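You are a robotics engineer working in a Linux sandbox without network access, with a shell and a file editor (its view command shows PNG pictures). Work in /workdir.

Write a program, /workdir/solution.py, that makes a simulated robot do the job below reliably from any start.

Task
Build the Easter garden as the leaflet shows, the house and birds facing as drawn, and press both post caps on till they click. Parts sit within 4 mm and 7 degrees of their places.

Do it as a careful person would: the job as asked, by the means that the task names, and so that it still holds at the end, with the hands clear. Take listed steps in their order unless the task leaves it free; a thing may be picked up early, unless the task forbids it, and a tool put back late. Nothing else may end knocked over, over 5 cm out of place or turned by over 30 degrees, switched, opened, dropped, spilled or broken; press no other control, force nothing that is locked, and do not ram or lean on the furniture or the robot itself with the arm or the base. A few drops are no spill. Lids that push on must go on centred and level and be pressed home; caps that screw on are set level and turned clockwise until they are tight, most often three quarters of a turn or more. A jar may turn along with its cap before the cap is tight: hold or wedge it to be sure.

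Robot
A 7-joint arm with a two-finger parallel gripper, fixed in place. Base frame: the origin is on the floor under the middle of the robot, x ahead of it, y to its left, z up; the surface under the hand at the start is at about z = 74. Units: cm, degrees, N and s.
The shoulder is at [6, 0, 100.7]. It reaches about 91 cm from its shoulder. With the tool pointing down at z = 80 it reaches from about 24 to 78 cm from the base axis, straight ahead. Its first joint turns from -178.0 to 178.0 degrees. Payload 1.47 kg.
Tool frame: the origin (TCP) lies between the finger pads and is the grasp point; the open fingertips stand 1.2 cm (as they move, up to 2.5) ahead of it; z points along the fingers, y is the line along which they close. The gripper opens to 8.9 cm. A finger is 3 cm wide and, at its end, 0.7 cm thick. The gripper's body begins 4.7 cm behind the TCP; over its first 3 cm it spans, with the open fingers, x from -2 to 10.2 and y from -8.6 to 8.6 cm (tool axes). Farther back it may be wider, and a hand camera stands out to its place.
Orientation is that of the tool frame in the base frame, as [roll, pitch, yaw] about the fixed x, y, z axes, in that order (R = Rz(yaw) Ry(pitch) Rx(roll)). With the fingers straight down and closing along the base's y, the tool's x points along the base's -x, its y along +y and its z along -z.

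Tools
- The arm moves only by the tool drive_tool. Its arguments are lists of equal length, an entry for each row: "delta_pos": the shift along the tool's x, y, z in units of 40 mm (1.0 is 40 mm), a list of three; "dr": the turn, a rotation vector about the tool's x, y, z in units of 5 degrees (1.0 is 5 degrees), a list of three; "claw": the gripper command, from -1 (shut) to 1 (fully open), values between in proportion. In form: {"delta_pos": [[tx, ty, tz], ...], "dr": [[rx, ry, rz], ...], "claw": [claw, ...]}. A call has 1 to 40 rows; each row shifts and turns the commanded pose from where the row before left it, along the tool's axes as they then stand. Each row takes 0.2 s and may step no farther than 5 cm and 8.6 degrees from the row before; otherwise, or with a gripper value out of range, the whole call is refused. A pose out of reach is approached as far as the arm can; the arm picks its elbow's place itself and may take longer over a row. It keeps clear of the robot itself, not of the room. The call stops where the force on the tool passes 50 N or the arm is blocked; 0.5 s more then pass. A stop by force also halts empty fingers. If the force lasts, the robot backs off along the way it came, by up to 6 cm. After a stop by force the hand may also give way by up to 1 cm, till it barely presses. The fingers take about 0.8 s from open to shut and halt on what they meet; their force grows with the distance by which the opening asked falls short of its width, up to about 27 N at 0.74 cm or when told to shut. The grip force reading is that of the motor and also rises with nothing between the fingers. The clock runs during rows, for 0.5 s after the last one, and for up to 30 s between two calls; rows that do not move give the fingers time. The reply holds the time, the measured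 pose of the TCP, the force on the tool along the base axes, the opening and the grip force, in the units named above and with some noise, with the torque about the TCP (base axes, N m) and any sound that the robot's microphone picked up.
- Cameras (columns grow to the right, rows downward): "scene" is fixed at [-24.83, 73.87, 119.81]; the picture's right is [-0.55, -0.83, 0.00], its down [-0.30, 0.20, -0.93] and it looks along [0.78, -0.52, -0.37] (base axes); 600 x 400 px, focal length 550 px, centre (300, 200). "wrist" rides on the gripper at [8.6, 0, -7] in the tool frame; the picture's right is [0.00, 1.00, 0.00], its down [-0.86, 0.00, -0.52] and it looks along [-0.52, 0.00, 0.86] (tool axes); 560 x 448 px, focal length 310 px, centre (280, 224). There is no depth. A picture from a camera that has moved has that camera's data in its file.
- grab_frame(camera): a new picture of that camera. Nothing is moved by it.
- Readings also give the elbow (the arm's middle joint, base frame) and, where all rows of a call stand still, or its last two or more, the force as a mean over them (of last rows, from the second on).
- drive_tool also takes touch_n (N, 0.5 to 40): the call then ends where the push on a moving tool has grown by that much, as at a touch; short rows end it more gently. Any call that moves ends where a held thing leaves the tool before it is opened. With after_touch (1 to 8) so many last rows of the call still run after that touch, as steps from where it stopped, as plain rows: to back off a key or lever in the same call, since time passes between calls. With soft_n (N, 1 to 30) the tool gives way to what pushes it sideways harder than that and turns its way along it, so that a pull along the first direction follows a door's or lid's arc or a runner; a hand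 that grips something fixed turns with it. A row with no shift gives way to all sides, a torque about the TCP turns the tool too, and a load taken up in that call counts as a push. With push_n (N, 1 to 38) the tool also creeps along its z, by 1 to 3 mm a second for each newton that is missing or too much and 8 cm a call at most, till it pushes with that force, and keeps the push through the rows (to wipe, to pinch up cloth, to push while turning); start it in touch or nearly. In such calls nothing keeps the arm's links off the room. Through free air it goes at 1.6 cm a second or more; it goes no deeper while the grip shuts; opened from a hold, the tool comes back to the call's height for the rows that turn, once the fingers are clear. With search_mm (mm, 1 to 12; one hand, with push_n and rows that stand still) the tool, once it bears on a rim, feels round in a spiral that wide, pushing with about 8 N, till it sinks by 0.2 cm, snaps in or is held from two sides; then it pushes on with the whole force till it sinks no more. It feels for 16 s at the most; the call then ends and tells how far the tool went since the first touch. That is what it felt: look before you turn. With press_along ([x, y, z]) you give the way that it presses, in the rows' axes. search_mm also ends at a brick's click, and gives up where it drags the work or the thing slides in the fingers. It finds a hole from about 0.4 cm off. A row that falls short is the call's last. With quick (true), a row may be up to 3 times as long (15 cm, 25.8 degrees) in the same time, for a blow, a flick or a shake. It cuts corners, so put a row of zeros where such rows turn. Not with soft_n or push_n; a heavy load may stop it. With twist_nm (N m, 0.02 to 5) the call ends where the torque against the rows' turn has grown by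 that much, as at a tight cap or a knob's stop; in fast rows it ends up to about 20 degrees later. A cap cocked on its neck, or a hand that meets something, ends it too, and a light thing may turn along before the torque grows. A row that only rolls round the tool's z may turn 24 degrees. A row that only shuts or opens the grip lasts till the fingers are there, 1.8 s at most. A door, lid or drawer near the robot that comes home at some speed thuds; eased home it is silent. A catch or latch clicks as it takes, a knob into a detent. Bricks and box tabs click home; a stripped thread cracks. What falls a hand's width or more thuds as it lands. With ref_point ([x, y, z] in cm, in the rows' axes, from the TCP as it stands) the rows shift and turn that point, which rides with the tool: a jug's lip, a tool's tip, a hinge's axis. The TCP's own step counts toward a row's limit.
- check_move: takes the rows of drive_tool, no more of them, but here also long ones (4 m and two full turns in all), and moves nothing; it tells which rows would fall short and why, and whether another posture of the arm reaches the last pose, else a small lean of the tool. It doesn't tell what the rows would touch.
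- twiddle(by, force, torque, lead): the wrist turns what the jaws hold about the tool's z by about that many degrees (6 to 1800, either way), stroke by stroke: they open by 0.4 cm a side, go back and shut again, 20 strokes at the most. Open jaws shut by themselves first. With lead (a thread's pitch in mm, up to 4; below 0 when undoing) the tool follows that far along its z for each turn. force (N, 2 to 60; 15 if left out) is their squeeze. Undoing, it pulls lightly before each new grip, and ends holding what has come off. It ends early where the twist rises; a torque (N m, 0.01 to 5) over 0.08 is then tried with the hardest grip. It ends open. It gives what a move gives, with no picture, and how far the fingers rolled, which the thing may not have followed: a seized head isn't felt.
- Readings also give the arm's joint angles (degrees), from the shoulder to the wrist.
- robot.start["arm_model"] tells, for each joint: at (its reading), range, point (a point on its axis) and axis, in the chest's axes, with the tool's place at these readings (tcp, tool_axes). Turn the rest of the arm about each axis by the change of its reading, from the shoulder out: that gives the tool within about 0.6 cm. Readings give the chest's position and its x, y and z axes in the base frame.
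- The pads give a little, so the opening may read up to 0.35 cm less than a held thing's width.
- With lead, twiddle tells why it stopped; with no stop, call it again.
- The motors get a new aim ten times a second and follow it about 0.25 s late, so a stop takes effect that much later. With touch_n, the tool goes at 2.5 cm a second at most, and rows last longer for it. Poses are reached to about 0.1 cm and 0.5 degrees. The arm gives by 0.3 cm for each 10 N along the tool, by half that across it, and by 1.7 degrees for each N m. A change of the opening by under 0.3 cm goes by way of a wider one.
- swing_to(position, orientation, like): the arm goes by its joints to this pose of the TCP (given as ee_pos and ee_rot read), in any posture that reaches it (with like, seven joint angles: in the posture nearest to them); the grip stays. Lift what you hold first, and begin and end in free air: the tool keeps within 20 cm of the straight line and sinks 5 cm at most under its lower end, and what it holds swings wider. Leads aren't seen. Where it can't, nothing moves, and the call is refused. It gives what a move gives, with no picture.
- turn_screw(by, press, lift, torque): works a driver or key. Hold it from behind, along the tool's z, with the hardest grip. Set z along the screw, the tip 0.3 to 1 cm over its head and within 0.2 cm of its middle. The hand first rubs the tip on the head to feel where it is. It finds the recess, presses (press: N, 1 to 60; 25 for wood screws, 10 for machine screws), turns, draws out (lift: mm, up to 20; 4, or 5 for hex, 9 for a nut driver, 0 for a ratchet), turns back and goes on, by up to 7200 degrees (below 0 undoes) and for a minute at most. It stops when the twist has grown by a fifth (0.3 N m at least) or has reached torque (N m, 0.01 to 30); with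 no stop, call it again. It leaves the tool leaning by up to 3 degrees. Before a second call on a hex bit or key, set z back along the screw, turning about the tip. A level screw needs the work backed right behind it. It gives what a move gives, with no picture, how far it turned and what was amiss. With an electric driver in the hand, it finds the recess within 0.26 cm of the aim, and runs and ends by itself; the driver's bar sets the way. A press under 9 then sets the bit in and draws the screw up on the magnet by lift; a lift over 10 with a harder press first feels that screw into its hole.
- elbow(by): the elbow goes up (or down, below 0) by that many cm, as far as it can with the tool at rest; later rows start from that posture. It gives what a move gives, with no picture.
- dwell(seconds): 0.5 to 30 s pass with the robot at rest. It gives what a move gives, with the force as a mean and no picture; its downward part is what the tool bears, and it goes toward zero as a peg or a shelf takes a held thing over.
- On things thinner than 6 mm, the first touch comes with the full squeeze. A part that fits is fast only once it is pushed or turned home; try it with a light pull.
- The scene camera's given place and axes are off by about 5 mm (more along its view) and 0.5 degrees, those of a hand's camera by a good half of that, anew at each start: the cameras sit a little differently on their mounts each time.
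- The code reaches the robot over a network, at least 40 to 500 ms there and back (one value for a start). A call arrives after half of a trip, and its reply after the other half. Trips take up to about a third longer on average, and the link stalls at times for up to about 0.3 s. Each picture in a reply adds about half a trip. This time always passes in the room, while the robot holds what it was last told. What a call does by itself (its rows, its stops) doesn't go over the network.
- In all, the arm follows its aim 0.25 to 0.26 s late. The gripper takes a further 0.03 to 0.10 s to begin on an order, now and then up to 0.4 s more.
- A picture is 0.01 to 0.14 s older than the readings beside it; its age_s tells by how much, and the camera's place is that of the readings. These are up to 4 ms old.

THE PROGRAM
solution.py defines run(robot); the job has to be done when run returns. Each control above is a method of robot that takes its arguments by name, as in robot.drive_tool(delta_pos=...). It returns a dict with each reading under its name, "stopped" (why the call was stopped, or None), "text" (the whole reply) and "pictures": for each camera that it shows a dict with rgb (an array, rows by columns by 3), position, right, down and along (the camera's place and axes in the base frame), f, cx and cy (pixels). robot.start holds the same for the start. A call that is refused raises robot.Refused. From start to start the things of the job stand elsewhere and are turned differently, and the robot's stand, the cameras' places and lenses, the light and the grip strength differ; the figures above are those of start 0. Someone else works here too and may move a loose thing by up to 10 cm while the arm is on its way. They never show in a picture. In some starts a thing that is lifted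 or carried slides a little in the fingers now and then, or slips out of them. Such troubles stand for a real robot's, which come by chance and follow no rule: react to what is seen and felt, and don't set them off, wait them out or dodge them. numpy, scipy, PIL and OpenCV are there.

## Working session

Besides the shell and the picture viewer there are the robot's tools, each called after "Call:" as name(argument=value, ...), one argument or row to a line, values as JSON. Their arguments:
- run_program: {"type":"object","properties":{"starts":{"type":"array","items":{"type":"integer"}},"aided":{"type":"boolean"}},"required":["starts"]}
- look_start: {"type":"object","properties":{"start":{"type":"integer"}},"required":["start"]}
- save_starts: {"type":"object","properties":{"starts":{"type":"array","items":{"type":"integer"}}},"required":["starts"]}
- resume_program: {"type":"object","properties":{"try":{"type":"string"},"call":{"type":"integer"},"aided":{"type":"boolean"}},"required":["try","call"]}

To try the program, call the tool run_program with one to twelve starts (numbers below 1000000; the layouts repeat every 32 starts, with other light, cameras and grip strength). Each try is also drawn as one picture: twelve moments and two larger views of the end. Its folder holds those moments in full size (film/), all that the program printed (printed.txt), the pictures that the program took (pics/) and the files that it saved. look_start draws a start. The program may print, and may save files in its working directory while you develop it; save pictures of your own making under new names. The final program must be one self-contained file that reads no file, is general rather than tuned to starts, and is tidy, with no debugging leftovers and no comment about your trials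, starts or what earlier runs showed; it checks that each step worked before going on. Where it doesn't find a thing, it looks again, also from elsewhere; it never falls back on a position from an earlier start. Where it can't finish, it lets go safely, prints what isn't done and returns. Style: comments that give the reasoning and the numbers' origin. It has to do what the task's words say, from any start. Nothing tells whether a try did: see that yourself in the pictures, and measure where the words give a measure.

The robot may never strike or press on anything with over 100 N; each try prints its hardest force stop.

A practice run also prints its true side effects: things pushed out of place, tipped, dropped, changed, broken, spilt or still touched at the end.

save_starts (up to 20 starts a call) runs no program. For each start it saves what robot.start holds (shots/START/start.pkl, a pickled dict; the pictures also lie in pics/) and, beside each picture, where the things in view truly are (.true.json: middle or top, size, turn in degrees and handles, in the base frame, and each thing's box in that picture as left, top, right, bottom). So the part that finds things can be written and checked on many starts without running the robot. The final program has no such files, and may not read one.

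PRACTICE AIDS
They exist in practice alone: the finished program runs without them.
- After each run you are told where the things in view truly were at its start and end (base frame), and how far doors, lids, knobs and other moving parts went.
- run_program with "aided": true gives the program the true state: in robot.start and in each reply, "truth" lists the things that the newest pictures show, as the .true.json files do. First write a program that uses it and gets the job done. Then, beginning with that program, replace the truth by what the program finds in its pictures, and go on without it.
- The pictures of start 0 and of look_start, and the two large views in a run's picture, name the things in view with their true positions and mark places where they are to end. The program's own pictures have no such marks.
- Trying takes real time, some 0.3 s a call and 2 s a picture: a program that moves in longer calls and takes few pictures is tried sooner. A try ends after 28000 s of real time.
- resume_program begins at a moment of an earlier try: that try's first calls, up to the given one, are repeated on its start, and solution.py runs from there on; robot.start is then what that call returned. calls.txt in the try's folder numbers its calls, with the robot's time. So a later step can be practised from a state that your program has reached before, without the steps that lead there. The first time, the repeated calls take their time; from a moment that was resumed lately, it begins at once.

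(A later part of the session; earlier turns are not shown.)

```bash
cd /workdir; cat src/f_arm.py src/g_plan.py
```

```text
# ---------------------------------------------------------------------------------------------
# Moving the arm
# ---------------------------------------------------------------------------------------------

class Arm:
    """The robot's controls in terms of poses. Rows add to the commanded pose, so that is kept as `aim`."""

    WIDEST = 8.88
    GIVE = np.array([0.015, 0.015, 0.03])  # cm per N across and along the tool

    def __init__(self, robot):
        self.robot, self.kinematics = robot, Kinematics(robot.start)
        self.clicks = 0  # heard so far
        self.read(robot.start)
        self.aim, self.asked_gap, self.mount = self.T, self.gap, np.eye(4)
        self.camera = inv(self.T) @ camera_pose(robot.start["pictures"]["wrist"])

    def read(self, reply):
        self.T = pose(reply["ee_pos"], Rotation.from_euler("xyz", reply["ee_rot"], degrees=True).as_matrix())
        self.q, self.force = np.array(reply["joint angles"], float), np.array(reply["force"], float)
        self.gap, self.stopped = reply["finger_gap"], reply["stopped"]
        self.clicks += bool(re.search("heard:.*(snap|click)", reply["text"]))

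    def swing(self, T, q):
        self.read(self.robot.swing_to(position=T[:3, 3].tolist(), like=q.tolist(),
                                      orientation=Rotation.from_matrix(T[:3, :3]).as_euler("xyz", degrees=True).tolist()))
        self.aim = self.T if self.stopped else T

    def drive(self, shifts, turns, **options):
        """Rows in cm and degrees."""
        claw = float(np.clip(2 * self.asked_gap / self.WIDEST - 1, -1, 1))
        self.read(self.robot.drive_tool(delta_pos=(np.array(shifts) / 4).tolist(), dr=(np.array(turns) / 5).tolist(),
                                        claw=[claw] * len(shifts), **options))
        if self.stopped:
            load = self.force @ self.T[:3, :3] * (np.linalg.norm(self.force) > 3)
            self.aim = self.T @ pose(-self.GIVE * load)

    def line(self, T, step=1.5, **options):
        """Goes straight to T in rows of `step` cm (0.2 s each)."""
        move = inv(self.aim) @ T
        twist = Rotation.from_matrix(move[:3, :3]).as_rotvec()
        rows = int(np.clip(np.ceil(max(np.linalg.norm(move[:3, 3]) / step, np.degrees(np.linalg.norm(twist)) / 4)), 1, 40))
        shifts = Rotation.from_rotvec(np.outer(np.arange(rows), -twist / rows)).apply(move[:3, 3] / rows)
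        self.aim = T
        self.drive(shifts, [np.degrees(twist) / rows] * rows, **options)

    def rise(self, height, step=1.5, **options):
        self.line(shifted(self.aim, height * UP), step, **options)

    def set_gap(self, gap):
        self.asked_gap = min(gap, self.WIDEST)
        self.line(self.aim)

    def look(self):
        """The arm never quite rests, so the tool's pose is taken anew from the picture's."""
        picture = self.robot.grab_frame(camera="wrist")["pictures"]["wrist"]
        self.T = camera_pose(picture) @ inv(self.camera)
        return View(picture, self.mount, self.T, self.gap)

    def looking(self, target, along, distance, top, lift=0.0):
        """The tool's pose for the camera to look at the target, the picture's top toward `top`.

        `lift` (degrees) puts the target above the picture's middle, away from the fingers.
        """
        right = unit(np.cross(along, top))
        axes = np.array([right, np.cross(along, right), along]).T @ turn(X_AXIS, -lift)
        return pose(target - distance * along, axes) @ inv(self.camera)


# ---------------------------------------------------------------------------------------------
# Planning: room for the hand, routes, viewpoints and grasps
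# ---------------------------------------------------------------------------------------------

# Points on a finger and on its knuckle: along the tool's x, outward from the pad, back from the tip.
FINGER = np.array([(x, out, back) for x in np.linspace(-1.5, 1.5, 5)
                   for back, thick in ((0, 0.72), (0.6, 0.9), (1.2, 1.1), (1.9, 1.3), (2.7, 1.4), (3.5, 1.45), (4.3, 1.5))
                   for out in (0, thick)])
KNUCKLE = np.array([(x, out, back) for x in (-1.8, -0.6, 0.6, 1.8)
                    for out, back in ((1, 4.4), (2, 4.4), (2.8, 5.2), (3.6, 6.2), (4.2, 7.4), (4.2, 8.6))])
# Points on the rest of the hand, from the robot's sheet and the scene camera's pictures.
HAND = np.vstack([box((-2.1, 0, 2.1), np.linspace(-5, 5, 7), (-4.7,)),
                  *[box((-half, half), np.linspace(-5, 5, 6), (z,)) for half, z in ((2.6, -7), (3.4, -9.5), (3.9, -12), (3.9, -15))],
                  lathe([(4.5, -18), (4.8, -21), (5, -24), (5, -28)], sides=10),
                  box((-6, -4), (-1.8, 0, 1.8), (-8, -10.3, -12.5)),  # the block on the back of the hand
                  box((7, 9, 11), (-1.6, 0, 1.6), (-6.2, -10)), box((5.5,), (0,), (-10.5,))])  # the camera
CAMERA_PLACE = np.array([8.6, 0, -7])


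def both_sides(points, gaps):
    """Finger points in the tool's frame for each of the gaps."""
    gaps = np.reshape(gaps, (-1, 1))
    x, y, z = np.broadcast_arrays(points[:, 0], gaps / 2 + points[:, 1], fingertip(gaps) - points[:, 2])
    return np.concatenate([np.stack([x, y, z], -1), np.stack([x, -y, z], -1)], 1)


def carried(tools, points):
    return np.float32(points) @ np.float32(tools[:, :3, :3].transpose(0, 2, 1)) + np.float32(tools[:, None, :3, 3])


def headroom(relief, tools, points, margin):
    """For each tool pose, how high the lowest of the points stays over all that is within `margin` of it."""
    placed = carried(tools, points)
    return (placed[..., 2] - relief.at(placed, margin)).min(1)


def raised(relief, tool, load):
    """The tool's pose, lifted until all the points that ride with it are well clear of everything."""
    return shifted(tool, max(0.0, 2.0 - headroom(relief, tool[None], load, 2.0)[0]) * UP)


def room(relief, tools, gaps):
    """The free width (cm, in steps) beside the fingers at each tool pose; below 0 where the hand doesn't fit."""
    free, gaps = np.full(len(tools), -1.0), np.broadcast_to(gaps, len(tools))
    left = np.nonzero(headroom(relief, tools, HAND, 1.2) > 0.6)[0]
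    left = left[headroom(relief, tools[left], both_sides(KNUCKLE, gaps[left]), 0.5) > 0.3]
    for margin in (0.0, 0.2, 0.4, 0.7):
        left = left[headroom(relief, tools[left], both_sides(FINGER, gaps[left]), margin) > 0.1]
        free[left] = margin
        if margin == 0.2:  # more counts only where the rest of the hand has room to spare as well
            left = left[headroom(relief, tools[left], HAND, 2.0) > 1.0]
    return free


def cramp(free):
    """The cost of so little room."""
    return np.interp(free, (0, 0.2, 0.4, 0.7), (6, 2.5, 0.8, 0))


def along_tool(tools, distance):
    moved = np.array(tools)
    moved[..., :3, 3] += np.reshape(distance, np.shape(distance) + (1,)) * moved[..., :3, 2]
    return moved


def approach_to(tools):
    """The hand comes straight down by 3 cm, and goes the last 3 cm along the fingers."""
    above = along_tool(tools, -3.0)
    above[..., 2, 3] += 3
    return above


class Router:
    """Postures and swings that keep the arm, the hand and what it holds off everything."""

    DETOURS = ((0, 0), (4, 0), (8, 0), (4, 8), (12, 5), (8, 15), (20, 10), (14, 24), (6, -8))  # cm up and drawn in

    def __init__(self, kinematics):
        self.kinematics = kinematics

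    def arm_clear(self, relief, q):
        """Whether the wrist and forearm stay off the table's things, and the hand off the robot."""
        tools, joints, _ = self.kinematics.forward(q)
        wrist, elbow, shoulder = joints[:, 5], joints[:, 3], self.kinematics.shoulder
        links = np.stack([wrist, 0.7 * wrist + 0.3 * elbow, 0.4 * wrist + 0.6 * elbow], 1)
        clear = (links[..., 2] - relief.at(links, 6.0)).min(1) > 6  # these links are up to 6 cm in radius
        hand = np.concatenate([carried(tools, HAND[::3]), wrist[:, None]], 1)
        for a, b, radius in ((shoulder - 30 * UP, shoulder, 12.0), (shoulder, elbow, 12.0), (elbow, links[:, 1], 7.0)):
            a, b = (np.broadcast_to(end, wrist.shape)[:, None] for end in (a, b))
            share = np.clip(((hand - a) * (b - a)).sum(-1) / ((b - a) ** 2).sum(-1), 0, 1)
            clear &= np.linalg.norm(hand - a - share[..., None] * (b - a), axis=-1).min(1) > radius
        return clear

    def postures(self, relief, tools, seeds=None):
        q, reached = self.kinematics.inverse(tools, seeds)
        return q, reached & self.arm_clear(relief, q)

    def in_reach(self, tools):
        """A quick first test: the flange's place lies in the shell that the arm can reach."""
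        distance = np.linalg.norm(along_tool(tools, -24.7)[..., :3, 3] - self.kinematics.shoulder, axis=-1)
        return (distance > 17) & (distance < 73)

    def routes(self, relief, q0, T0, T1, load):
        """Lists of swings (a pose and a posture each) from T0 to T1, both in free air; the plainest first.

        A swing goes straight in the joints and may sag, so it is tried higher, in more pieces, and
        drawn in toward the robot, away from the leaflet. `load` holds all points that ride with the tool.
        """
        (qa,), _ = self.kinematics.inverse(T0, q0)
        (qb,), reached = self.postures(relief, T1)
        least = min(1.2, headroom(relief, T0[None], load, 1.5)[0] - 0.2)
        for (lift, back), pieces in itertools.product(self.DETOURS if reached[0] else (), (1, 2, 4)):
            q = np.linspace(qa, qb, pieces + 1)
            tools = self.kinematics.forward(q)[0]
            tools[1:-1, 2, 3] = np.maximum(tools[1:-1, 2, 3], max(T0[2, 3], T1[2, 3]))
            tools[:, :3, 3] += lift * UP + back * unit((self.kinematics.shoulder - tools[:, :3, 3]) * [1, 1, 0])
            q, good = self.kinematics.inverse(tools, q)
            swings = [*zip(tools, q), (T1, qb)] if lift or back else [*zip(tools[1:-1], q[1:-1]), (T1, qb)]
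            starts = [qa] + [posture for _, posture in swings]
            if good.all() and all(self.swing_clear(relief, a, b, load, least) for a, b in zip(starts, starts[1:])):
                yield swings

    def swing_clear(self, relief, qa, qb, load, least):
        path = np.linspace(qa, qb, 4 + int(np.abs(qb - qa).max() / 3))
        tools = self.kinematics.forward(path)[0]
        heights = tools[:, 2, 3]
        return (heights.min() > heights[[0, -1]].min() - 3 and headroom(relief, tools, load, 1.5).min() > least
                and self.arm_clear(relief, path[2:]).all())

    def viewpoints(self, arm, relief, screens, points, load, distances, count, slant):
        """Tool poses from which the camera sees the points well, from sides as far apart as may be."""
        target = points.mean(0)
        outward = unit((target - self.kinematics.shoulder) * [1, 1, 0])
        sights = [-UP] + [turn(UP, a) @ outward * np.sin(s) - UP * np.cos(s) for s in np.radians([20, 35, 50]) for a in range(0, 360, 30)]
        tools, along, cost = [], [], []
        for sight, (rank, distance) in itertools.product(sights, enumerate(distances)):
            covered = hidden(screens, target - distance * sight, points, 0.3).mean()
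            for a in range(0, 360, 90):
                tools.append(arm.looking(target, sight, distance, turn(UP, a) @ outward, 10))
                along.append(sight)
                cost.append(8 * covered + 1.5 * rank + ((angle(sight, -UP) - slant) / 25) ** 2)
        tools, along, cost = np.array(tools), np.array(along), np.array(cost)
        keep = self.in_reach(tools) & (headroom(relief, tools, load, 2.0) > 2)
        if not keep.any():
            return []
        tools, along, cost = tools[keep], along[keep], cost[keep]
        q, good = self.postures(relief, tools)
        cost, chosen, last = np.where(good, cost + strain_of(q), np.inf), [], arm.q
        while len(chosen) < count and np.isfinite(cost.min()):
            best = (cost + np.abs(q - last).max(1) / 90).argmin()
            chosen.append(tools[best])
            apart, last = angle(along, along[best]), q[best]
            cost = np.where(apart < 10, np.inf, cost + 8 * np.maximum(0, 1 - apart / 55))
        return chosen


# Where the fingers may close on each part: the point midway between the pads, the closing
# direction (None: any way across the part's axis), the width there, and a cost for lesser holds.
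HOLDS = {
    POST: [((0, 0, z), axis, 1.6, cost) for z, cost in ((3.2, 0), (4.0, 0.3)) for axis in (X_AXIS, Y_AXIS)],
    PICKET: [((0, y, z), axis, width, cost) for z in (4.2, 5.6)
             for y, axis, width, cost in ((0, Y_AXIS, 0.5, 0), (-0.24, X_AXIS, 1.8, 0.5), (0.24, X_AXIS, 1.8, 0.5))],
    RAIL: [((x, 0, z), Y_AXIS, 1.7, abs(x) / 3) for x in (0, -3.4, 3.4) for z in (0.25, 0.55)] + [((0, 0, 0.4), UP, 0.8, 3)],
    CAP: [((0, 0, 0.95), None, 2.02, 0)],
    HOUSE: [((0, 0, z), axis, width, 0) for z in (3.4, 4.6) for axis, width in ((X_AXIS, 4.8), (Y_AXIS, 4.0))],
    ROOF: [((0, 0, 1.2), Y_AXIS, 4.8, 0), ((0, 0, 0.2), X_AXIS, 6.2, 3)],
    HEN: [((0, 0, 2.75), Y_AXIS, 2.6, 0), ((0.18, 0, 4.6), X_AXIS, 4.88, 3), ((0, 0, 2.75), X_AXIS, 3.98, 3)],
    CHICK: [((0, 0, 2.28), None, 2.9, 0)],
    EGG: [((0, 0, 2.49), None, 2.6, 0)],
    **{tulip: [((0, 0, 6.0), None, 2.15, 0), ((0, 0, 3.2), None, 0.6, 1)] for tulip in TULIPS.values()},
}
# Flat pads don't square a round body, so the camera has to see how its peg or stem stands.
FOOT_IN_SIGHT = {CHICK: 1.0, EGG: 2.0, **{tulip: 0.4 for tulip in TULIPS.values()}}


class Grasps:
    """Ways to hold a part: the tool's poses in its frame, the fingers' gap when shut and open, and costs.

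    `blind` is a further cost, for setting the part into a hole when the camera can't see its foot.
    """

    PLAY = 0.4  # cm between each open finger and the part
    # Where the hold lies on the pads: from their middle line and back from the tip. The corners reach flat things.
    ON_PADS = [*itertools.product((-0.9, -0.45, 0, 0.45, 0.9), (0.4, 0.6, 0.9, 1.4, 2.2)), (-1.25, 0.25), (1.25, 0.25)]

    def __init__(self, tools, width, opening, cost, blind=0.0, rough=False):
        self.tools, self.width, self.opening, self.cost, self.blind = map(np.array, (tools, width, opening, cost, blind))
        self.rough = rough

    @classmethod
    def on(cls, model, T):
        """All that suit a part which lies as it does at T."""
        up = T[2, :3]
        found = []
        for centre, axis, width, cost in HOLDS[model]:
            if axis is not None:
                axes = [axis, -axis]
            else:  # a standing part is taken from any side, a lying one with the fingers about level
                level = unit(np.cross(UP, up) + 1e-6 * X_AXIS)
                axes = [turn(UP, a) @ level for a in (np.arange(0, 360, 15) if abs(up[2]) > 0.8 else (0, 20, -20, 180, 160, 200))]
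            for y in (a for a in axes if abs(a @ up) < 0.65):
                down = unit(y * (y @ up) - up)
                found += [(*centre, *y, *down, lean, *on_pads, width, cost) for lean in range(-70, 71, 10) for on_pads in cls.ON_PADS]
        found = np.reshape(found, (-1, 14))
        centre, y, down, (lean, x, depth, width, cost) = found[:, :3], found[:, 3:6], found[:, 6:9], found[:, 9:].T
        z = down * np.cos(np.radians(lean))[:, None] + np.cross(y, down) * np.sin(np.radians(lean))[:, None]
        tools = np.tile(np.eye(4), (len(found), 1, 1))
        tools[:, :3, :3] = np.stack([np.cross(y, z), y, z], -1)
        tip = fingertip(width)
        tools[:, :3, 3] = centre - x[:, None] * tools[:, :3, 0] - (tip - depth)[:, None] * z
        seen = (np.float32(model.skin) - np.float32(tools[:, None, :3, 3])) @ np.float32(tools[:, :3, :3])
        ahead, aside = seen[..., 2] - np.float32(tip[:, None]), np.abs(seen[..., 0])
        pinched, passed = ((np.abs(seen[..., 1]) * ((aside < 1.5 + slack) & (ahead < slack))).max(1) for slack in (0.15, 0.4))
        # Nothing wider than the hold may come between the pads, and nothing may reach the palm.
        fits = (pinched < width / 2 + 0.09) & (np.where(aside < 12, seen[..., 2], 0).min(1) > -3.9)
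        opening = np.minimum(2 * (np.maximum(passed, width / 2) + cls.PLAY), Arm.WIDEST)
        cost = cost + 1.2 * x ** 2 + np.interp(depth, (0.25, 0.4, 0.6, 0.9, 1.4, 2.2), (9, 4, 1.2, 0.3, 0, 0.1))
        sight = angle(tools[:, :3, :3] @ CAMERA_PLACE + tools[:, :3, 3], UP)
        blind = FOOT_IN_SIGHT.get(model, 0) * np.interp(sight, (30, 45, 55), (6, 2, 0))
        return cls(tools[fits], width[fits], opening[fits], cost[fits], blind[fits])

    @classmethod
    def anyhow(cls, model, T, relief, router, rng):
        """Rough pinches from any side, good enough to fetch a part out of a tight or far spot.

        The part turns to suit the pads as they shut. It stays between them unless it is much wider
        just outside them than inside; their friction holds on a slope of 30 degrees.
        """
        R = Rotation.random(300000, rng).as_matrix()
        R = R[(R[:, 2, 2] < -0.3) & (np.abs(R[:, 2, 1]) < 0.5)]
        skin = apply(T, model.skin)
        tips = np.tile(np.eye(4), (len(R), 1, 1))  # frames between the fingertips
        tips[:, :3, :3] = R
        tips[:, :3, 3] = rng.choice(skin, len(R)) + rng.uniform(-1.4, 1.4, (len(R), 1)) * R[:, :, 0] + 1.5 * R[:, :, 2]
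        tools = along_tool(tips, -2.5)
        tips = tips[router.in_reach(tools) & (headroom(relief, tools, HAND[::3], 1.2) > -1.5)][:8000]

        def between(slack):
            """The part's width between pads that are so much larger, and how far off centre it is there."""
            on_pads = (np.abs(seen[..., 0]) < 1.5 + slack) & (seen[..., 2] < slack)
            low, high = np.where(on_pads, seen[..., 1], 9).min(1), np.where(on_pads, seen[..., 1], -9).max(1)
            return np.clip(high - low, 0, Arm.WIDEST), (low + high) / 2

        for last in (False, False, True):  # the fingers are centred on it, and raised until they stand on nothing
            seen = (np.float32(skin) - np.float32(tips[:, None, :3, 3])) @ np.float32(tips[:, :3, :3])
            (width, _), (outer, off) = between(0), between(0.3)
            opening = np.minimum(outer + 2 * (cls.PLAY + last * np.abs(off)), Arm.WIDEST)
            if not last:
                tips[:, :3, 3] += off[:, None] * tips[:, :3, 1]
                tools = along_tool(tips, -fingertip(width))
                tips[:, 2, 3] += np.maximum(0, 0.15 - np.min([headroom(relief, tools, both_sides(FINGER, gaps), 0.2) for gaps in (width, opening)], 0))
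        slope, shallow = (outer - between(-0.15)[0]) / 0.9, np.minimum(outer - between(-0.6)[0], 2)
        fits = (slope < 0.6) & (width > 0.45) & (outer < Arm.WIDEST - 0.6) & (seen[..., 2].min(1, where=np.abs(seen[..., 0]) < 12, initial=0) > -5.5)
        every = cls(inv(T) @ along_tool(tips, -fingertip(width)), width, opening, 6 * slope + 1.5 * shallow)
        best = np.argsort(every.cost + every.costs_at(relief, router, T, fits, 0.7))[:min(400, fits.sum())]
        best = best[fits[best]]
        return cls(every.tools[best], width[best], opening[best], every.cost[best], rough=True)

    def costs_at(self, relief, router, T, among, lean_weight):
        """What it costs to have the hand at each grasp with the part at T (inf where it can't be)."""
        cost = np.full(len(self.tools), np.inf)
        tools = T @ self.tools
        lean = angle(tools[:, :3, 2], -UP)
        among = np.nonzero(among & (lean < 85) & router.in_reach(tools))[0]
        free = room(relief, tools[among], self.opening[among])
        for back, gaps in ((0, self.width), (1.5, self.opening), (3, self.opening)):
            among, free = among[free >= 0], free[free >= 0]
            free = np.minimum(free, room(relief, along_tool(tools[among], -back), gaps[among]))
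        cost[among[free >= 0]] = (cramp(free) + lean_weight * (lean[among] / 45) ** 2)[free >= 0]
        return cost


class Move:
    """A grasp and the seat to which it takes the part."""

    def __init__(self, grasps, k, seat, cost):
        self.tool, self.width, self.opening = grasps.tools[k], grasps.width[k], grasps.opening[k]
        self.rough, self.seat, self.cost = grasps.rough, seat, cost


def plan_move(grasps, T, seats, relief, router):
    """The cheapest move of a part from T (None: it is in the hand) to one of the seats, or None."""
    picking = grasps.cost + (0 if T is None else grasps.costs_at(relief, router, T, np.isfinite(grasps.cost), 0.7))
    if not seats or not np.isfinite(picking).any():
        return None
    goals = np.array([seat.T for seat in seats])
    costs = np.array([picking + seat.cost + grasps.blind * (seat.depth > 0)
                      + grasps.costs_at(relief, router, seat.T, np.isfinite(picking), 1.5) for seat in seats])
    order = np.argsort(costs, axis=None)[:np.isfinite(costs).sum()]
    which, ks = np.unravel_index(order, costs.shape)
    # Grasps that differ only in where they meet the pads stand or fall together, so keep the best of each.
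    _, first = np.unique(np.c_[which, grasps.tools[ks, :3, :3].reshape(-1, 9).round(2)], axis=0, return_index=True)
    first = np.sort(first)[:900]
    for batch in np.array_split(first, len(first) // 100 + 1) if len(first) else ():
        ends = [goals[which[batch]]] if T is None else [T, goals[which[batch]]]
        tools = np.vstack([end @ grasps.tools[ks[batch]] for end in ends])
        q, good = router.postures(relief, approach_to(tools))
        q, reached = router.postures(relief, tools, q)
        strain = np.where(good & reached, strain_of(q), np.inf).reshape(len(ends), -1).sum(0)
        total = costs[which[batch], ks[batch]] + strain
        if np.isfinite(total.min()):
            best = batch[total.argmin()]
            return Move(grasps, ks[best], seats[which[best]], total.min())
    return None


def strain_of(q):
    """A cost for postures that are twisted, folded tight or nearly stretched, where small moves go badly."""
    return ((q[:, 2] / 60) ** 2 + 0.3 * (q[:, 4] / 90) ** 2 + 0.3 * (q[:, 6] / 160) ** 4
            + (np.maximum(q[:, 3] - 155, 0) / 10) ** 2 + (np.maximum(45 - q[:, 3], 0) / 15) ** 2)
```

```bash
cd /workdir; cat src/h_scout.py src/i_fit.py
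```

```text
# ---------------------------------------------------------------------------------------------
# Going about and looking
# ---------------------------------------------------------------------------------------------

class Setback(Exception):
    """Something didn't go as planned; the step begins again from what is seen then."""


class NoWay(Setback):
    """The arm can't get to a pose."""


class Scout:
    """Takes the hand from place to place, and keeps the world up to date with its camera."""

    TALLEST = 8.0  # no part reaches higher over the mat, however it lies
    SURVEY = ((-30, 8), (-10, -2), (14, 2), (36, -2), (48, 10), (38, 24), (24, 24))  # overlapping views of the mat and its surroundings

    def __init__(self, robot):
        self.robot, self.arm, self.rng = robot, Arm(robot), np.random.default_rng(0)
        self.router = Router(self.arm.kinematics)
        self.world = None
        self.part, self.held = None, None  # what is in the hand, and its pose in the tool's frame
        self.lay, self.grip = None, None  # its pose before it was lifted, and the fingers' gap on it

    def load(self, gap=None):
        """The points that ride with the tool."""
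        gap = self.arm.gap if gap is None else gap
        points = [HAND, both_sides(FINGER, gap)[0], both_sides(KNUCKLE, gap)[0]]
        return np.vstack(points + ([apply(self.held, self.part.model.skin)] if self.part else []))

    def go_on(self):
        """After a move that should meet nothing."""
        if self.arm.stopped:
            raise Setback("the arm stopped: " + self.arm.stopped)

    def open_to(self, gap, relief):
        """Sets the empty fingers, high enough for them to meet nothing."""
        arm = self.arm
        if abs(arm.asked_gap - gap) > 0.01:
            clear = raised(relief, arm.aim, np.vstack([self.load(), self.load(gap)]))
            if clear[2, 3] > arm.aim[2, 3] + 1:
                arm.line(clear)
            arm.set_gap(gap)

    def travel(self, T, relief, sag=0.0):
        """Up, over and down to T. What the hand holds may hang lower than thought by `sag`."""
        arm, load = self.arm, self.load()
        load = np.vstack([load, load[len(HAND):] - sag * arm.aim[2, :3]]) if sag else load
        clear = raised(relief, arm.aim, load)
        if clear[2, 3] > arm.aim[2, 3] + 0.3:
            arm.line(clear)
            self.go_on()
        for refusals in range(3):
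            routes = self.router.routes(relief, arm.q, arm.T, raised(relief, T, load), load)
            swings = next(itertools.islice(routes, refusals, None), None)
            if swings is None:
                break
            try:
                for swing in swings:
                    arm.swing(*swing)
                    self.go_on()
            except self.robot.Refused:
                continue
            if arm.aim[2, 3] > T[2, 3] + 0.1:
                arm.line(T, touch_n=6)
                self.go_on()
            return
        raise NoWay("no way there")

    def views_of(self, points, distances, count, slant, skip=(), cautious=False):
        """Pictures of some points. Cautious, the hand stays over whatever may lie about unseen."""
        world = self.world
        relief = Relief(world.kit, world.shapes(), self.TALLEST) if cautious else world.relief()
        if self.part is None:
            self.open_to(Arm.WIDEST, relief)
        views = []
        for T in self.router.viewpoints(self.arm, relief, world.screens(*skip), points, self.load(), distances, count, slant):
            with contextlib.suppress(NoWay):
                self.travel(T, relief)
                views.append(self.arm.look())
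        return views

    def find_plate(self):
        """The plate's rough pose and the picture of it, taken high over the green things that the scene camera sees."""
        arm = self.arm
        scene = View(self.robot.grab_frame(camera="scene")["pictures"]["scene"], np.eye(4))
        ahead = [turn(UP, a)[:2, 0] * 48 for a in (0, 35, -35, 70, -70)]
        for middle in [patch.mean(0) for patch in green_patches(scene)[:2]] + ahead:
            for _ in range(2):  # the second look is centred on the green that the first one shows
                T = arm.looking(np.r_[middle, TABLE_Z], -UP, 45, np.r_[middle, 0], 8)
                q, reached = arm.kinematics.inverse(T)
                if not reached[0]:
                    break
                try:
                    arm.swing(T, q[0])
                except self.robot.Refused:
                    break
                view = arm.look()
                plate, patches = plate_in(view), green_patches(view)
                if plate is not None:
                    return plate, view
                if not patches:
                    break
                middle = patches[0].mean(0)
        raise Setback("the plate wasn't found")

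    def get_bearings(self):
        """Finds the kit, corrects the camera's mount on the plate, and notes where every part lies."""
        self.arm.mount[:] = np.eye(4)
        plate, view = self.find_plate()
        self.world = world = World(plate, [view])
        world.leaflet.T = find_leaflet([Evidence(view, world)], world, self.rng)
        views = [view] + self.views_of(apply(plate, PLATE.corners), (27, 32), 3, 35, [world.plate], cautious=True)
        plate, support = calibrate(plate, views, world.screens(world.plate))
        if support < 0.7 or len(views) < 3:
            raise Setback("the pictures of the plate don't agree")
        leaflet, self.world = world.leaflet, World(plate, views)
        world, self.world.leaflet = self.world, leaflet
        views += self.survey()
        self.track(world.holders, views)
        leaflet.T = None
        leaflet.T = find_leaflet([Evidence(view, world) for view in views], world, self.rng)
        for part in [p for p in world.parts if p.T is None and not self.identify(p, views)]:
            with contextlib.suppress(Setback):  # it is looked for again when its turn comes
                self.search(part)

    def survey(self, spots=SURVEY, slant=0):
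        return [view for at in spots
                for view in self.views_of(apply(self.world.kit, [(*at, 0)]), (36, 42), 1, slant, self.world.parts, cautious=True)]

    def track(self, carrier, views):
        """Follows the plate or the holders, which lie loose on the table. Tells whether the views show it."""
        others = self.world.screens(carrier) + ([(self.part.model, self.arm.T @ self.held)] if self.part else [])

        def fitted(T):
            level = near(T, carrier.model.middle, (0.3, 0.3, 0.01), (0.01, 0.01, 1.5))
            return fit(carrier.model, T, views, level, (7, 4, 2.5, 1.5), others)

        T, support = fitted(carrier.T)
        if support < 0.6:
            T, support = max((fitted(shifted(carrier.T, by)) for by in box((-0.7, 0, 0.7), (-0.7, 0, 0.7), (0,))), key=lambda f: f[1])
        if support > 0.5:
            self.world.shift(carrier, T)
        return support > 0.5

    def refind_plate(self):
        world = self.world
        views = self.views_of(apply(world.plate.T, [PLATE.middle]), (42,), 1, 0, world.things(), cautious=True)
        if not self.track(world.plate, views):
            plate, view = self.find_plate()
            world.shift(world.plate, shifted(plate, (world.kit[2, 3] - plate[2, 3]) * UP))
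            self.track(world.plate, [view])

    def identify(self, part, views, around=None, within=np.inf, thorough=False):
        """Looks for a part in the views, and notes where it lies. Gives the sighting, if there is one."""
        world = self.world
        evidences, others = [Evidence(view, world, [part]) for view in views], world.screens(part)
        sightings = [] if part.T is None else [Sighting(part.model, part.T, evidences, others)]
        for rank, place in enumerate(spot(part.model, evidences, world, around, within)[:8]):
            if rank >= 2 and any(s.holds and s.support > 0.7 for s in sightings):
                break
            sightings.append(recognise(part.model, place, evidences, world, others, self.rng))
        best = max((s for s in sightings if s.holds), key=lambda s: s.merit, default=None)
        if best:
            best = refine(part.model, best, evidences, others) if thorough else best
            part.T = best.T
        return best

    def search(self, part, around=None):
        """Looks for a part where it last was, and failing that all over the table."""
        def found_near(place):
            return self.identify(part, self.views_of(place[None], (32, 38), 3, 25, cautious=True), place, 20)

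        part.T = part.carrier = None
        if around is not None and found_near(around):
            return
        # Each search looks from new places, behind the plate and at the mat's far left too.
        spots = np.array(self.SURVEY + ((4, 22), (-18, 24), (-42, 14))) + self.rng.uniform(-4, 4, 2)
        views = self.survey(spots, self.rng.uniform(0, 35))
        if self.identify(part, views):
            return
        if not any(map(found_near, spot(part.model, [Evidence(view, self.world) for view in views], self.world)[:3])):
            raise Setback("it is nowhere to be seen")

    def locate(self, part):
        """Measures a loose part's pose from close by, and sees to it that its neighbours are as noted."""
        for _ in range(3):
            if part.T is None:
                self.search(part, part.lost_at)
            place = apply(part.T, part.model.core.middle)
            views = self.views_of(apply(part.T, part.model.corners), (20, 25, 31), 3, 35, [part])
            if len(views) < 2 or not self.identify(part, views, place, 12, thorough=True):
                self.search(part, place)
            elif np.linalg.norm(apply(part.T, part.model.core.middle) - place) < 4:  # else it was at the pictures' edge
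                self.review(views, part)
                return views
        raise Setback("its pose stays unclear")

    def review(self, views, but):
        """Checks the other loose parts that the views show, and looks for those that are gone."""
        world = self.world
        for part in [p for p in world.parts if p is not but and p.T is not None and p.carrier is None]:
            place = apply(part.T, part.model.core.middle)
            showing = [view for view in views if view.shows(view.pixels(place), 25)]
            if len(showing) < 2:
                continue
            sighting = Sighting(part.model, part.T, [Evidence(view, world, [part]) for view in showing], world.screens(part))
            if sighting.holds and sighting.support > 0.6:
                part.T = sighting.T
            elif sighting.area > part.model.radius ** 2 and not self.identify(part, views, place, 14):
                self.search(part, place)


# ---------------------------------------------------------------------------------------------
# Picking up, setting in and pressing home
# ---------------------------------------------------------------------------------------------

# How far a held part's heading may be off, and how far off it still goes in (degrees). The rail's
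# ends and a peg's corners have 0.1 cm to spare; flat pads square the other parts well enough.
HEADING = {RAIL: (0.3, 0.5), HEN: (2, 5), CHICK: (3, 5), EGG: (3, 5)}


class Fitter(Scout):
    """Carries out single moves, checking each stage by touch and by eye."""

    LIGHT = 3.5  # N; enough for a hole's chamfer to lead the foot in, too little to tip the part in the fingers
    FIRM = 10.0  # N; once the hole holds the foot
    HOME = 0.2  # cm that a part may stand proud, half of what the task allows

    def pick(self, part, move, views):
        arm, relief = self.arm, self.world.relief()
        self.open_to(move.opening, relief)
        self.travel(approach_to(part.T @ move.tool), relief)
        self.last_look(part, views)
        tool = part.T @ move.tool
        arm.line(along_tool(tool, -3.0), step=1.0, touch_n=4)
        if not arm.stopped:
            arm.line(tool, step=0.5, touch_n=4)
        if np.linalg.norm(arm.T[:3, 3] - tool[:3, 3]) < 0.35:
            arm.set_gap(0)
            # The pads give by up to 0.35 cm; in a rough pinch the part may turn a narrower side to them.
            if (0.25 if move.rough else move.width - 0.45) < arm.gap < move.width + 0.25:
                # The fingers have centred the part; along the pads it is where they found it.
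                self.held = pose(apply(inv(arm.T), tool[:3, 3]) * [1, 0, 1]) @ inv(move.tool)
                self.part, self.lay, self.grip = part, part.T, arm.gap
                part.T = part.carrier = None
                arm.rise(1.5, step=0.4)
                return self.check_grip()
            arm.set_gap(max(move.opening, arm.gap + 0.5))
        part.carrier = None
        part.shunned.append(tool)
        self.withdraw()
        raise Setback("the fingers didn't get it")

    def last_look(self, part, views):
        """Someone may have moved the part while the arm was on its way."""
        world, model, view = self.world, part.model, self.arm.look()
        if part.carrier:
            self.track(part.carrier, [view])
        others = world.screens(part)
        T, support = fit(model, part.T, [view], near(part.T, model.middle, (0.2, 0.2, 0.02), (1, 1, 3)), others=others)
        shift, turned = differ(model, T, part.T)
        if support < 0.5 or shift > (0.4 if part.carrier else 0.2) or turned > 8:
            part.carrier = None
            raise Setback("it isn't where it was")
        part.T = fit(model, part.T, views + [view], near(part.T, model.middle, 0.1, 1), (1.5,), others)[0] if views else T

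    def check_grip(self):
        if self.arm.gap < 0.5 * self.grip:
            self.part.lost_at = np.r_[self.arm.T[:2, 3], self.world.kit[2, 3] + 1]
            self.part = None
            raise Setback("it slipped out of the fingers")

    def withdraw(self):
        self.arm.line(along_tool(self.arm.aim, -3.0), step=0.75)
        self.arm.rise(3)

    def regard(self, carrier, felt=False):
        """One picture tells how the part sits in the fingers, and where the carrier below it is."""
        self.check_grip()
        view = self.arm.look()
        self.held = in_fingers(self.part.model, self.held, view, self.world.screens(), felt)
        return carrier is self.world.mat or self.track(carrier, [view])

    def place(self, move, seats):
        """Takes the held part to one of the seats and lets go of it there. Gives that seat."""
        arm, world = self.arm, self.world
        if move.rough:  # how it hangs isn't known, so it gets 2 cm more room and is set down by touch alone
            relief = world.relief()
            self.travel(shifted(raised(relief, move.seat.T @ move.tool, self.load()), 2 * UP), relief, 2)
            self.set_down(move.seat)
            self.let_go(move.opening, move.seat.carrier)
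            return move.seat
        for _ in range(4):
            relief = world.relief()
            self.travel(raised(relief, move.seat.T @ inv(self.held), self.load()), relief)
            if not self.regard(move.seat.carrier):
                if move.seat.carrier is not world.plate:
                    raise Setback("the holder doesn't show")
                self.refind_plate()
                continue
            if np.abs(apply(move.tool @ self.held, self.part.model.corners) - self.part.model.corners).max() > 0.3:
                move = self.replan(move, seats, relief)
            above = raised(relief, move.seat.T @ inv(self.held), self.load())
            if turn_size(above[:3, :3], arm.aim[:3, :3]) < 25 and np.linalg.norm(above[:3, 3] - arm.aim[:3, 3]) < 4:
                arm.line(above)
                (self.insert if move.seat.depth else self.set_down)(move.seat)
                self.let_go(move.opening, move.seat.carrier)
                return move.seat
        raise Setback("it doesn't come to rest over its place")

    def replan(self, move, seats, relief):
        """With the part as it really sits in the fingers, another of the seats may suit the hand better."""
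        now = (self.arm.T @ self.held)[:3, :3]
        nearby = [Seat(s.carrier, s.on_carrier, s.depth, s.cost + turn_size(s.T[:3, :3], now) / 30) for s in seats]
        move = plan_move(Grasps([inv(self.held)], [move.width], [move.opening], [0.0]), None, nearby, relief, self.router)
        if move is None:
            raise Setback("it sits too badly in the fingers")
        return move

    def over(self, seat, height, off=(0, 0, 0)):
        """The tool's pose with the part so high over its seat, and off by (x, y, degrees) in the seat's frame."""
        return shifted(seat.T @ pose((*off[:2], 0), turn(UP, off[2])) @ inv(self.held), height * UP)

    def proud(self, seat):
        return (self.arm.T @ self.held)[2, 3] - seat.T[2, 3]

    def set_down(self, seat):
        self.arm.line(self.over(seat, 0.7), step=0.5, touch_n=4)
        if not self.arm.stopped:
            self.arm.line(self.over(seat, -0.8), step=0.1, touch_n=2)
        self.check_grip()

    def insert(self, seat):
        """From straight above, gets the part into its seat, with a new look and a wider search each time round."""
        arm = self.arm
        for breadth in (1, 1.3, 1.8, 2.5):
            arm.line(self.over(seat, seat.depth + 1.2), step=0.5, touch_n=4)  # so high, foot and hole show apart
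            if arm.stopped:
                arm.rise(1.0)
            self.regard(seat.carrier, felt=breadth > 1)
            if turn_size(self.over(seat, 0)[:3, :3], arm.aim[:3, :3]) > 12:
                break  # the hand's room wasn't checked for that
            if self.feel_in(seat, breadth):
                return
        arm.rise(1.5)
        raise Setback("it didn't go in")

    def feel_in(self, seat, breadth):
        """Dabs the foot at the hole, each time where the misses so far leave the best odds. Tells whether it went in.

        A hole takes the foot only from 0.1 cm off, and the joints' friction lets the arm stray by
        as much. Sliding the foot over the rim instead would tip the part or drag the loose plate.
        """
        arm, rng, model = self.arm, self.rng, self.part.model
        doubt, slack = HEADING.get(model, (0, 360))
        sight = unit(seat.T[:3, 3] - apply(self.over(seat, 0), CAMERA_PLACE))
        guesses = breadth * rng.standard_t(3, (3000, 3)) * (0.06, 0.06, doubt)
        guesses[:, :2] += breadth * 0.07 * rng.standard_t(3, (3000, 1)) * (sight @ seat.T[:3, :2])  # one picture tells depth badly
        guesses[0], odds = 0, np.ones(len(guesses))

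        def takes(feet, window):
            return np.exp(-0.5 * (((feet[:, None] - guesses) / (window, window, slack)) ** 2).sum(-1))

        chances = takes(guesses[:400], 0.08)
        for _ in range(9):
            arm.line(self.over(seat, seat.depth + 0.3, guesses[(chances @ odds).argmax()]), step=0.3, touch_n=self.LIGHT)
            height = self.sink(seat)
            if height < self.HOME + 0.1:
                return True
            if model is not RAIL and abs(height - seat.depth) > 0.22:
                if height > seat.depth or not self.held_sideways():  # it is on the rim, so it has slid in the fingers
                    self.held = inv(arm.T) @ shifted(arm.T @ self.held, (seat.depth - height) * UP)
                    return False
                if height < seat.depth - 0.5:
                    return True
            foot = inv(seat.T) @ arm.T @ self.held
            odds *= 1 - 0.85 * takes(np.r_[foot[:2, 3], np.degrees(np.arctan2(foot[1, 0], foot[0, 0]))][None], 0.06)[0]
            if height < seat.depth - 0.15:  # caught askew
                arm.rise(seat.depth + 0.2 - height, step=0.4)
        return False

    def sink(self, seat):
        """Lowers the part as long as it gains ground. Gives how proud it then stands.

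        The arm stops 0.25 s late and takes 30 N a cm, so at 0.2 cm a second it overshoots by 1.5 N.
        A touch also takes the strain out of the arm, so that the next push starts better centred.
        """
        arm, before = self.arm, seat.depth
        arm.rise(seat.depth - 0.6 - self.proud(seat), step=0.04, touch_n=self.LIGHT)
        while self.HOME < self.proud(seat) < before - 0.03:
            before = self.proud(seat)
            if arm.stopped and before > 0.6:
                arm.rise(-0.5, step=0.04, touch_n=self.LIGHT)
            else:
                arm.rise(-before - 0.5, step=0.1, touch_n=self.FIRM if before < 0.6 else self.LIGHT)
        self.check_grip()
        return self.proud(seat)

    def held_sideways(self):
        """Whether a hole holds the foot: along the fingers' closing line the part can't give way in them."""
        arm, start = self.arm, self.arm.aim
        arm.line(start @ pose((0, 0.35, 0)), step=0.04, touch_n=2.5)
        held = bool(arm.stopped)
        arm.line(start)
        return held

    def let_go(self, opening, carrier):
        arm, part = self.arm, self.part
        arm.line(arm.T)  # takes the load off, so that nothing springs when the fingers open
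        part.T, part.carrier = arm.T @ self.held, None if carrier is self.world.mat else carrier
        self.part = None
        arm.set_gap(opening)
        self.withdraw()

    def standing(self, part, seat, views):
        """How high the views show the part over its seat; None if it doesn't stand there."""
        model, others = part.model, self.world.screens(part)
        self.track(seat.carrier, views)
        guesses = [shifted(seat.T, height * UP) for height in np.arange(0, seat.depth, 0.45)]
        fits = [fit(model, T, views, near(T, (0, 0, 0), (0.04, 0.04, 0.2), 2), others=others) for T in guesses]
        T, support = max(fits, key=lambda f: f[1] - 0.1 * abs(f[0][2, 3] - seat.T[2, 3]))
        height = T[2, 3] - seat.T[2, 3]
        shift, turned = differ(model, T, shifted(seat.T, height * UP))
        if support < 0.55 or shift > 0.3 or turned > 5.5:
            return None
        part.T = T
        return height

    def press(self, part, force):
        """Presses on the top of a part with the shut fingers."""
        arm, relief = self.arm, self.world.relief()
        points = apply(part.T, part.model.points)
        top = points[points[:, 2] > points[:, 2].max() - 0.1]
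        top = np.r_[top[:, :2].mean(0), top[:, 2].max()]
        down = [self.world.plate.T[:3, :3] @ turn(UP, a) @ turn(X_AXIS, 180) for a in range(0, 360, 15)]
        tools = np.array([pose(top + (fingertip(0) + 0.3) * UP, R) for R in down])
        q, good = self.router.postures(relief, tools)
        free = room(relief, tools, 0.0)
        cost = np.where(good & (free >= 0), cramp(free) + strain_of(q) + np.abs(q - arm.q).max(1) / 180, np.inf)
        if not np.isfinite(cost.min()):
            raise Setback("there is no room to press it")
        tool = tools[cost.argmin()]
        self.open_to(0.0, relief)
        self.travel(tool, relief)
        arm.rise(-1.5 - force * Arm.GIVE[2], step=0.15, touch_n=force)
        arm.line(shifted(tool, 5 * UP))
```

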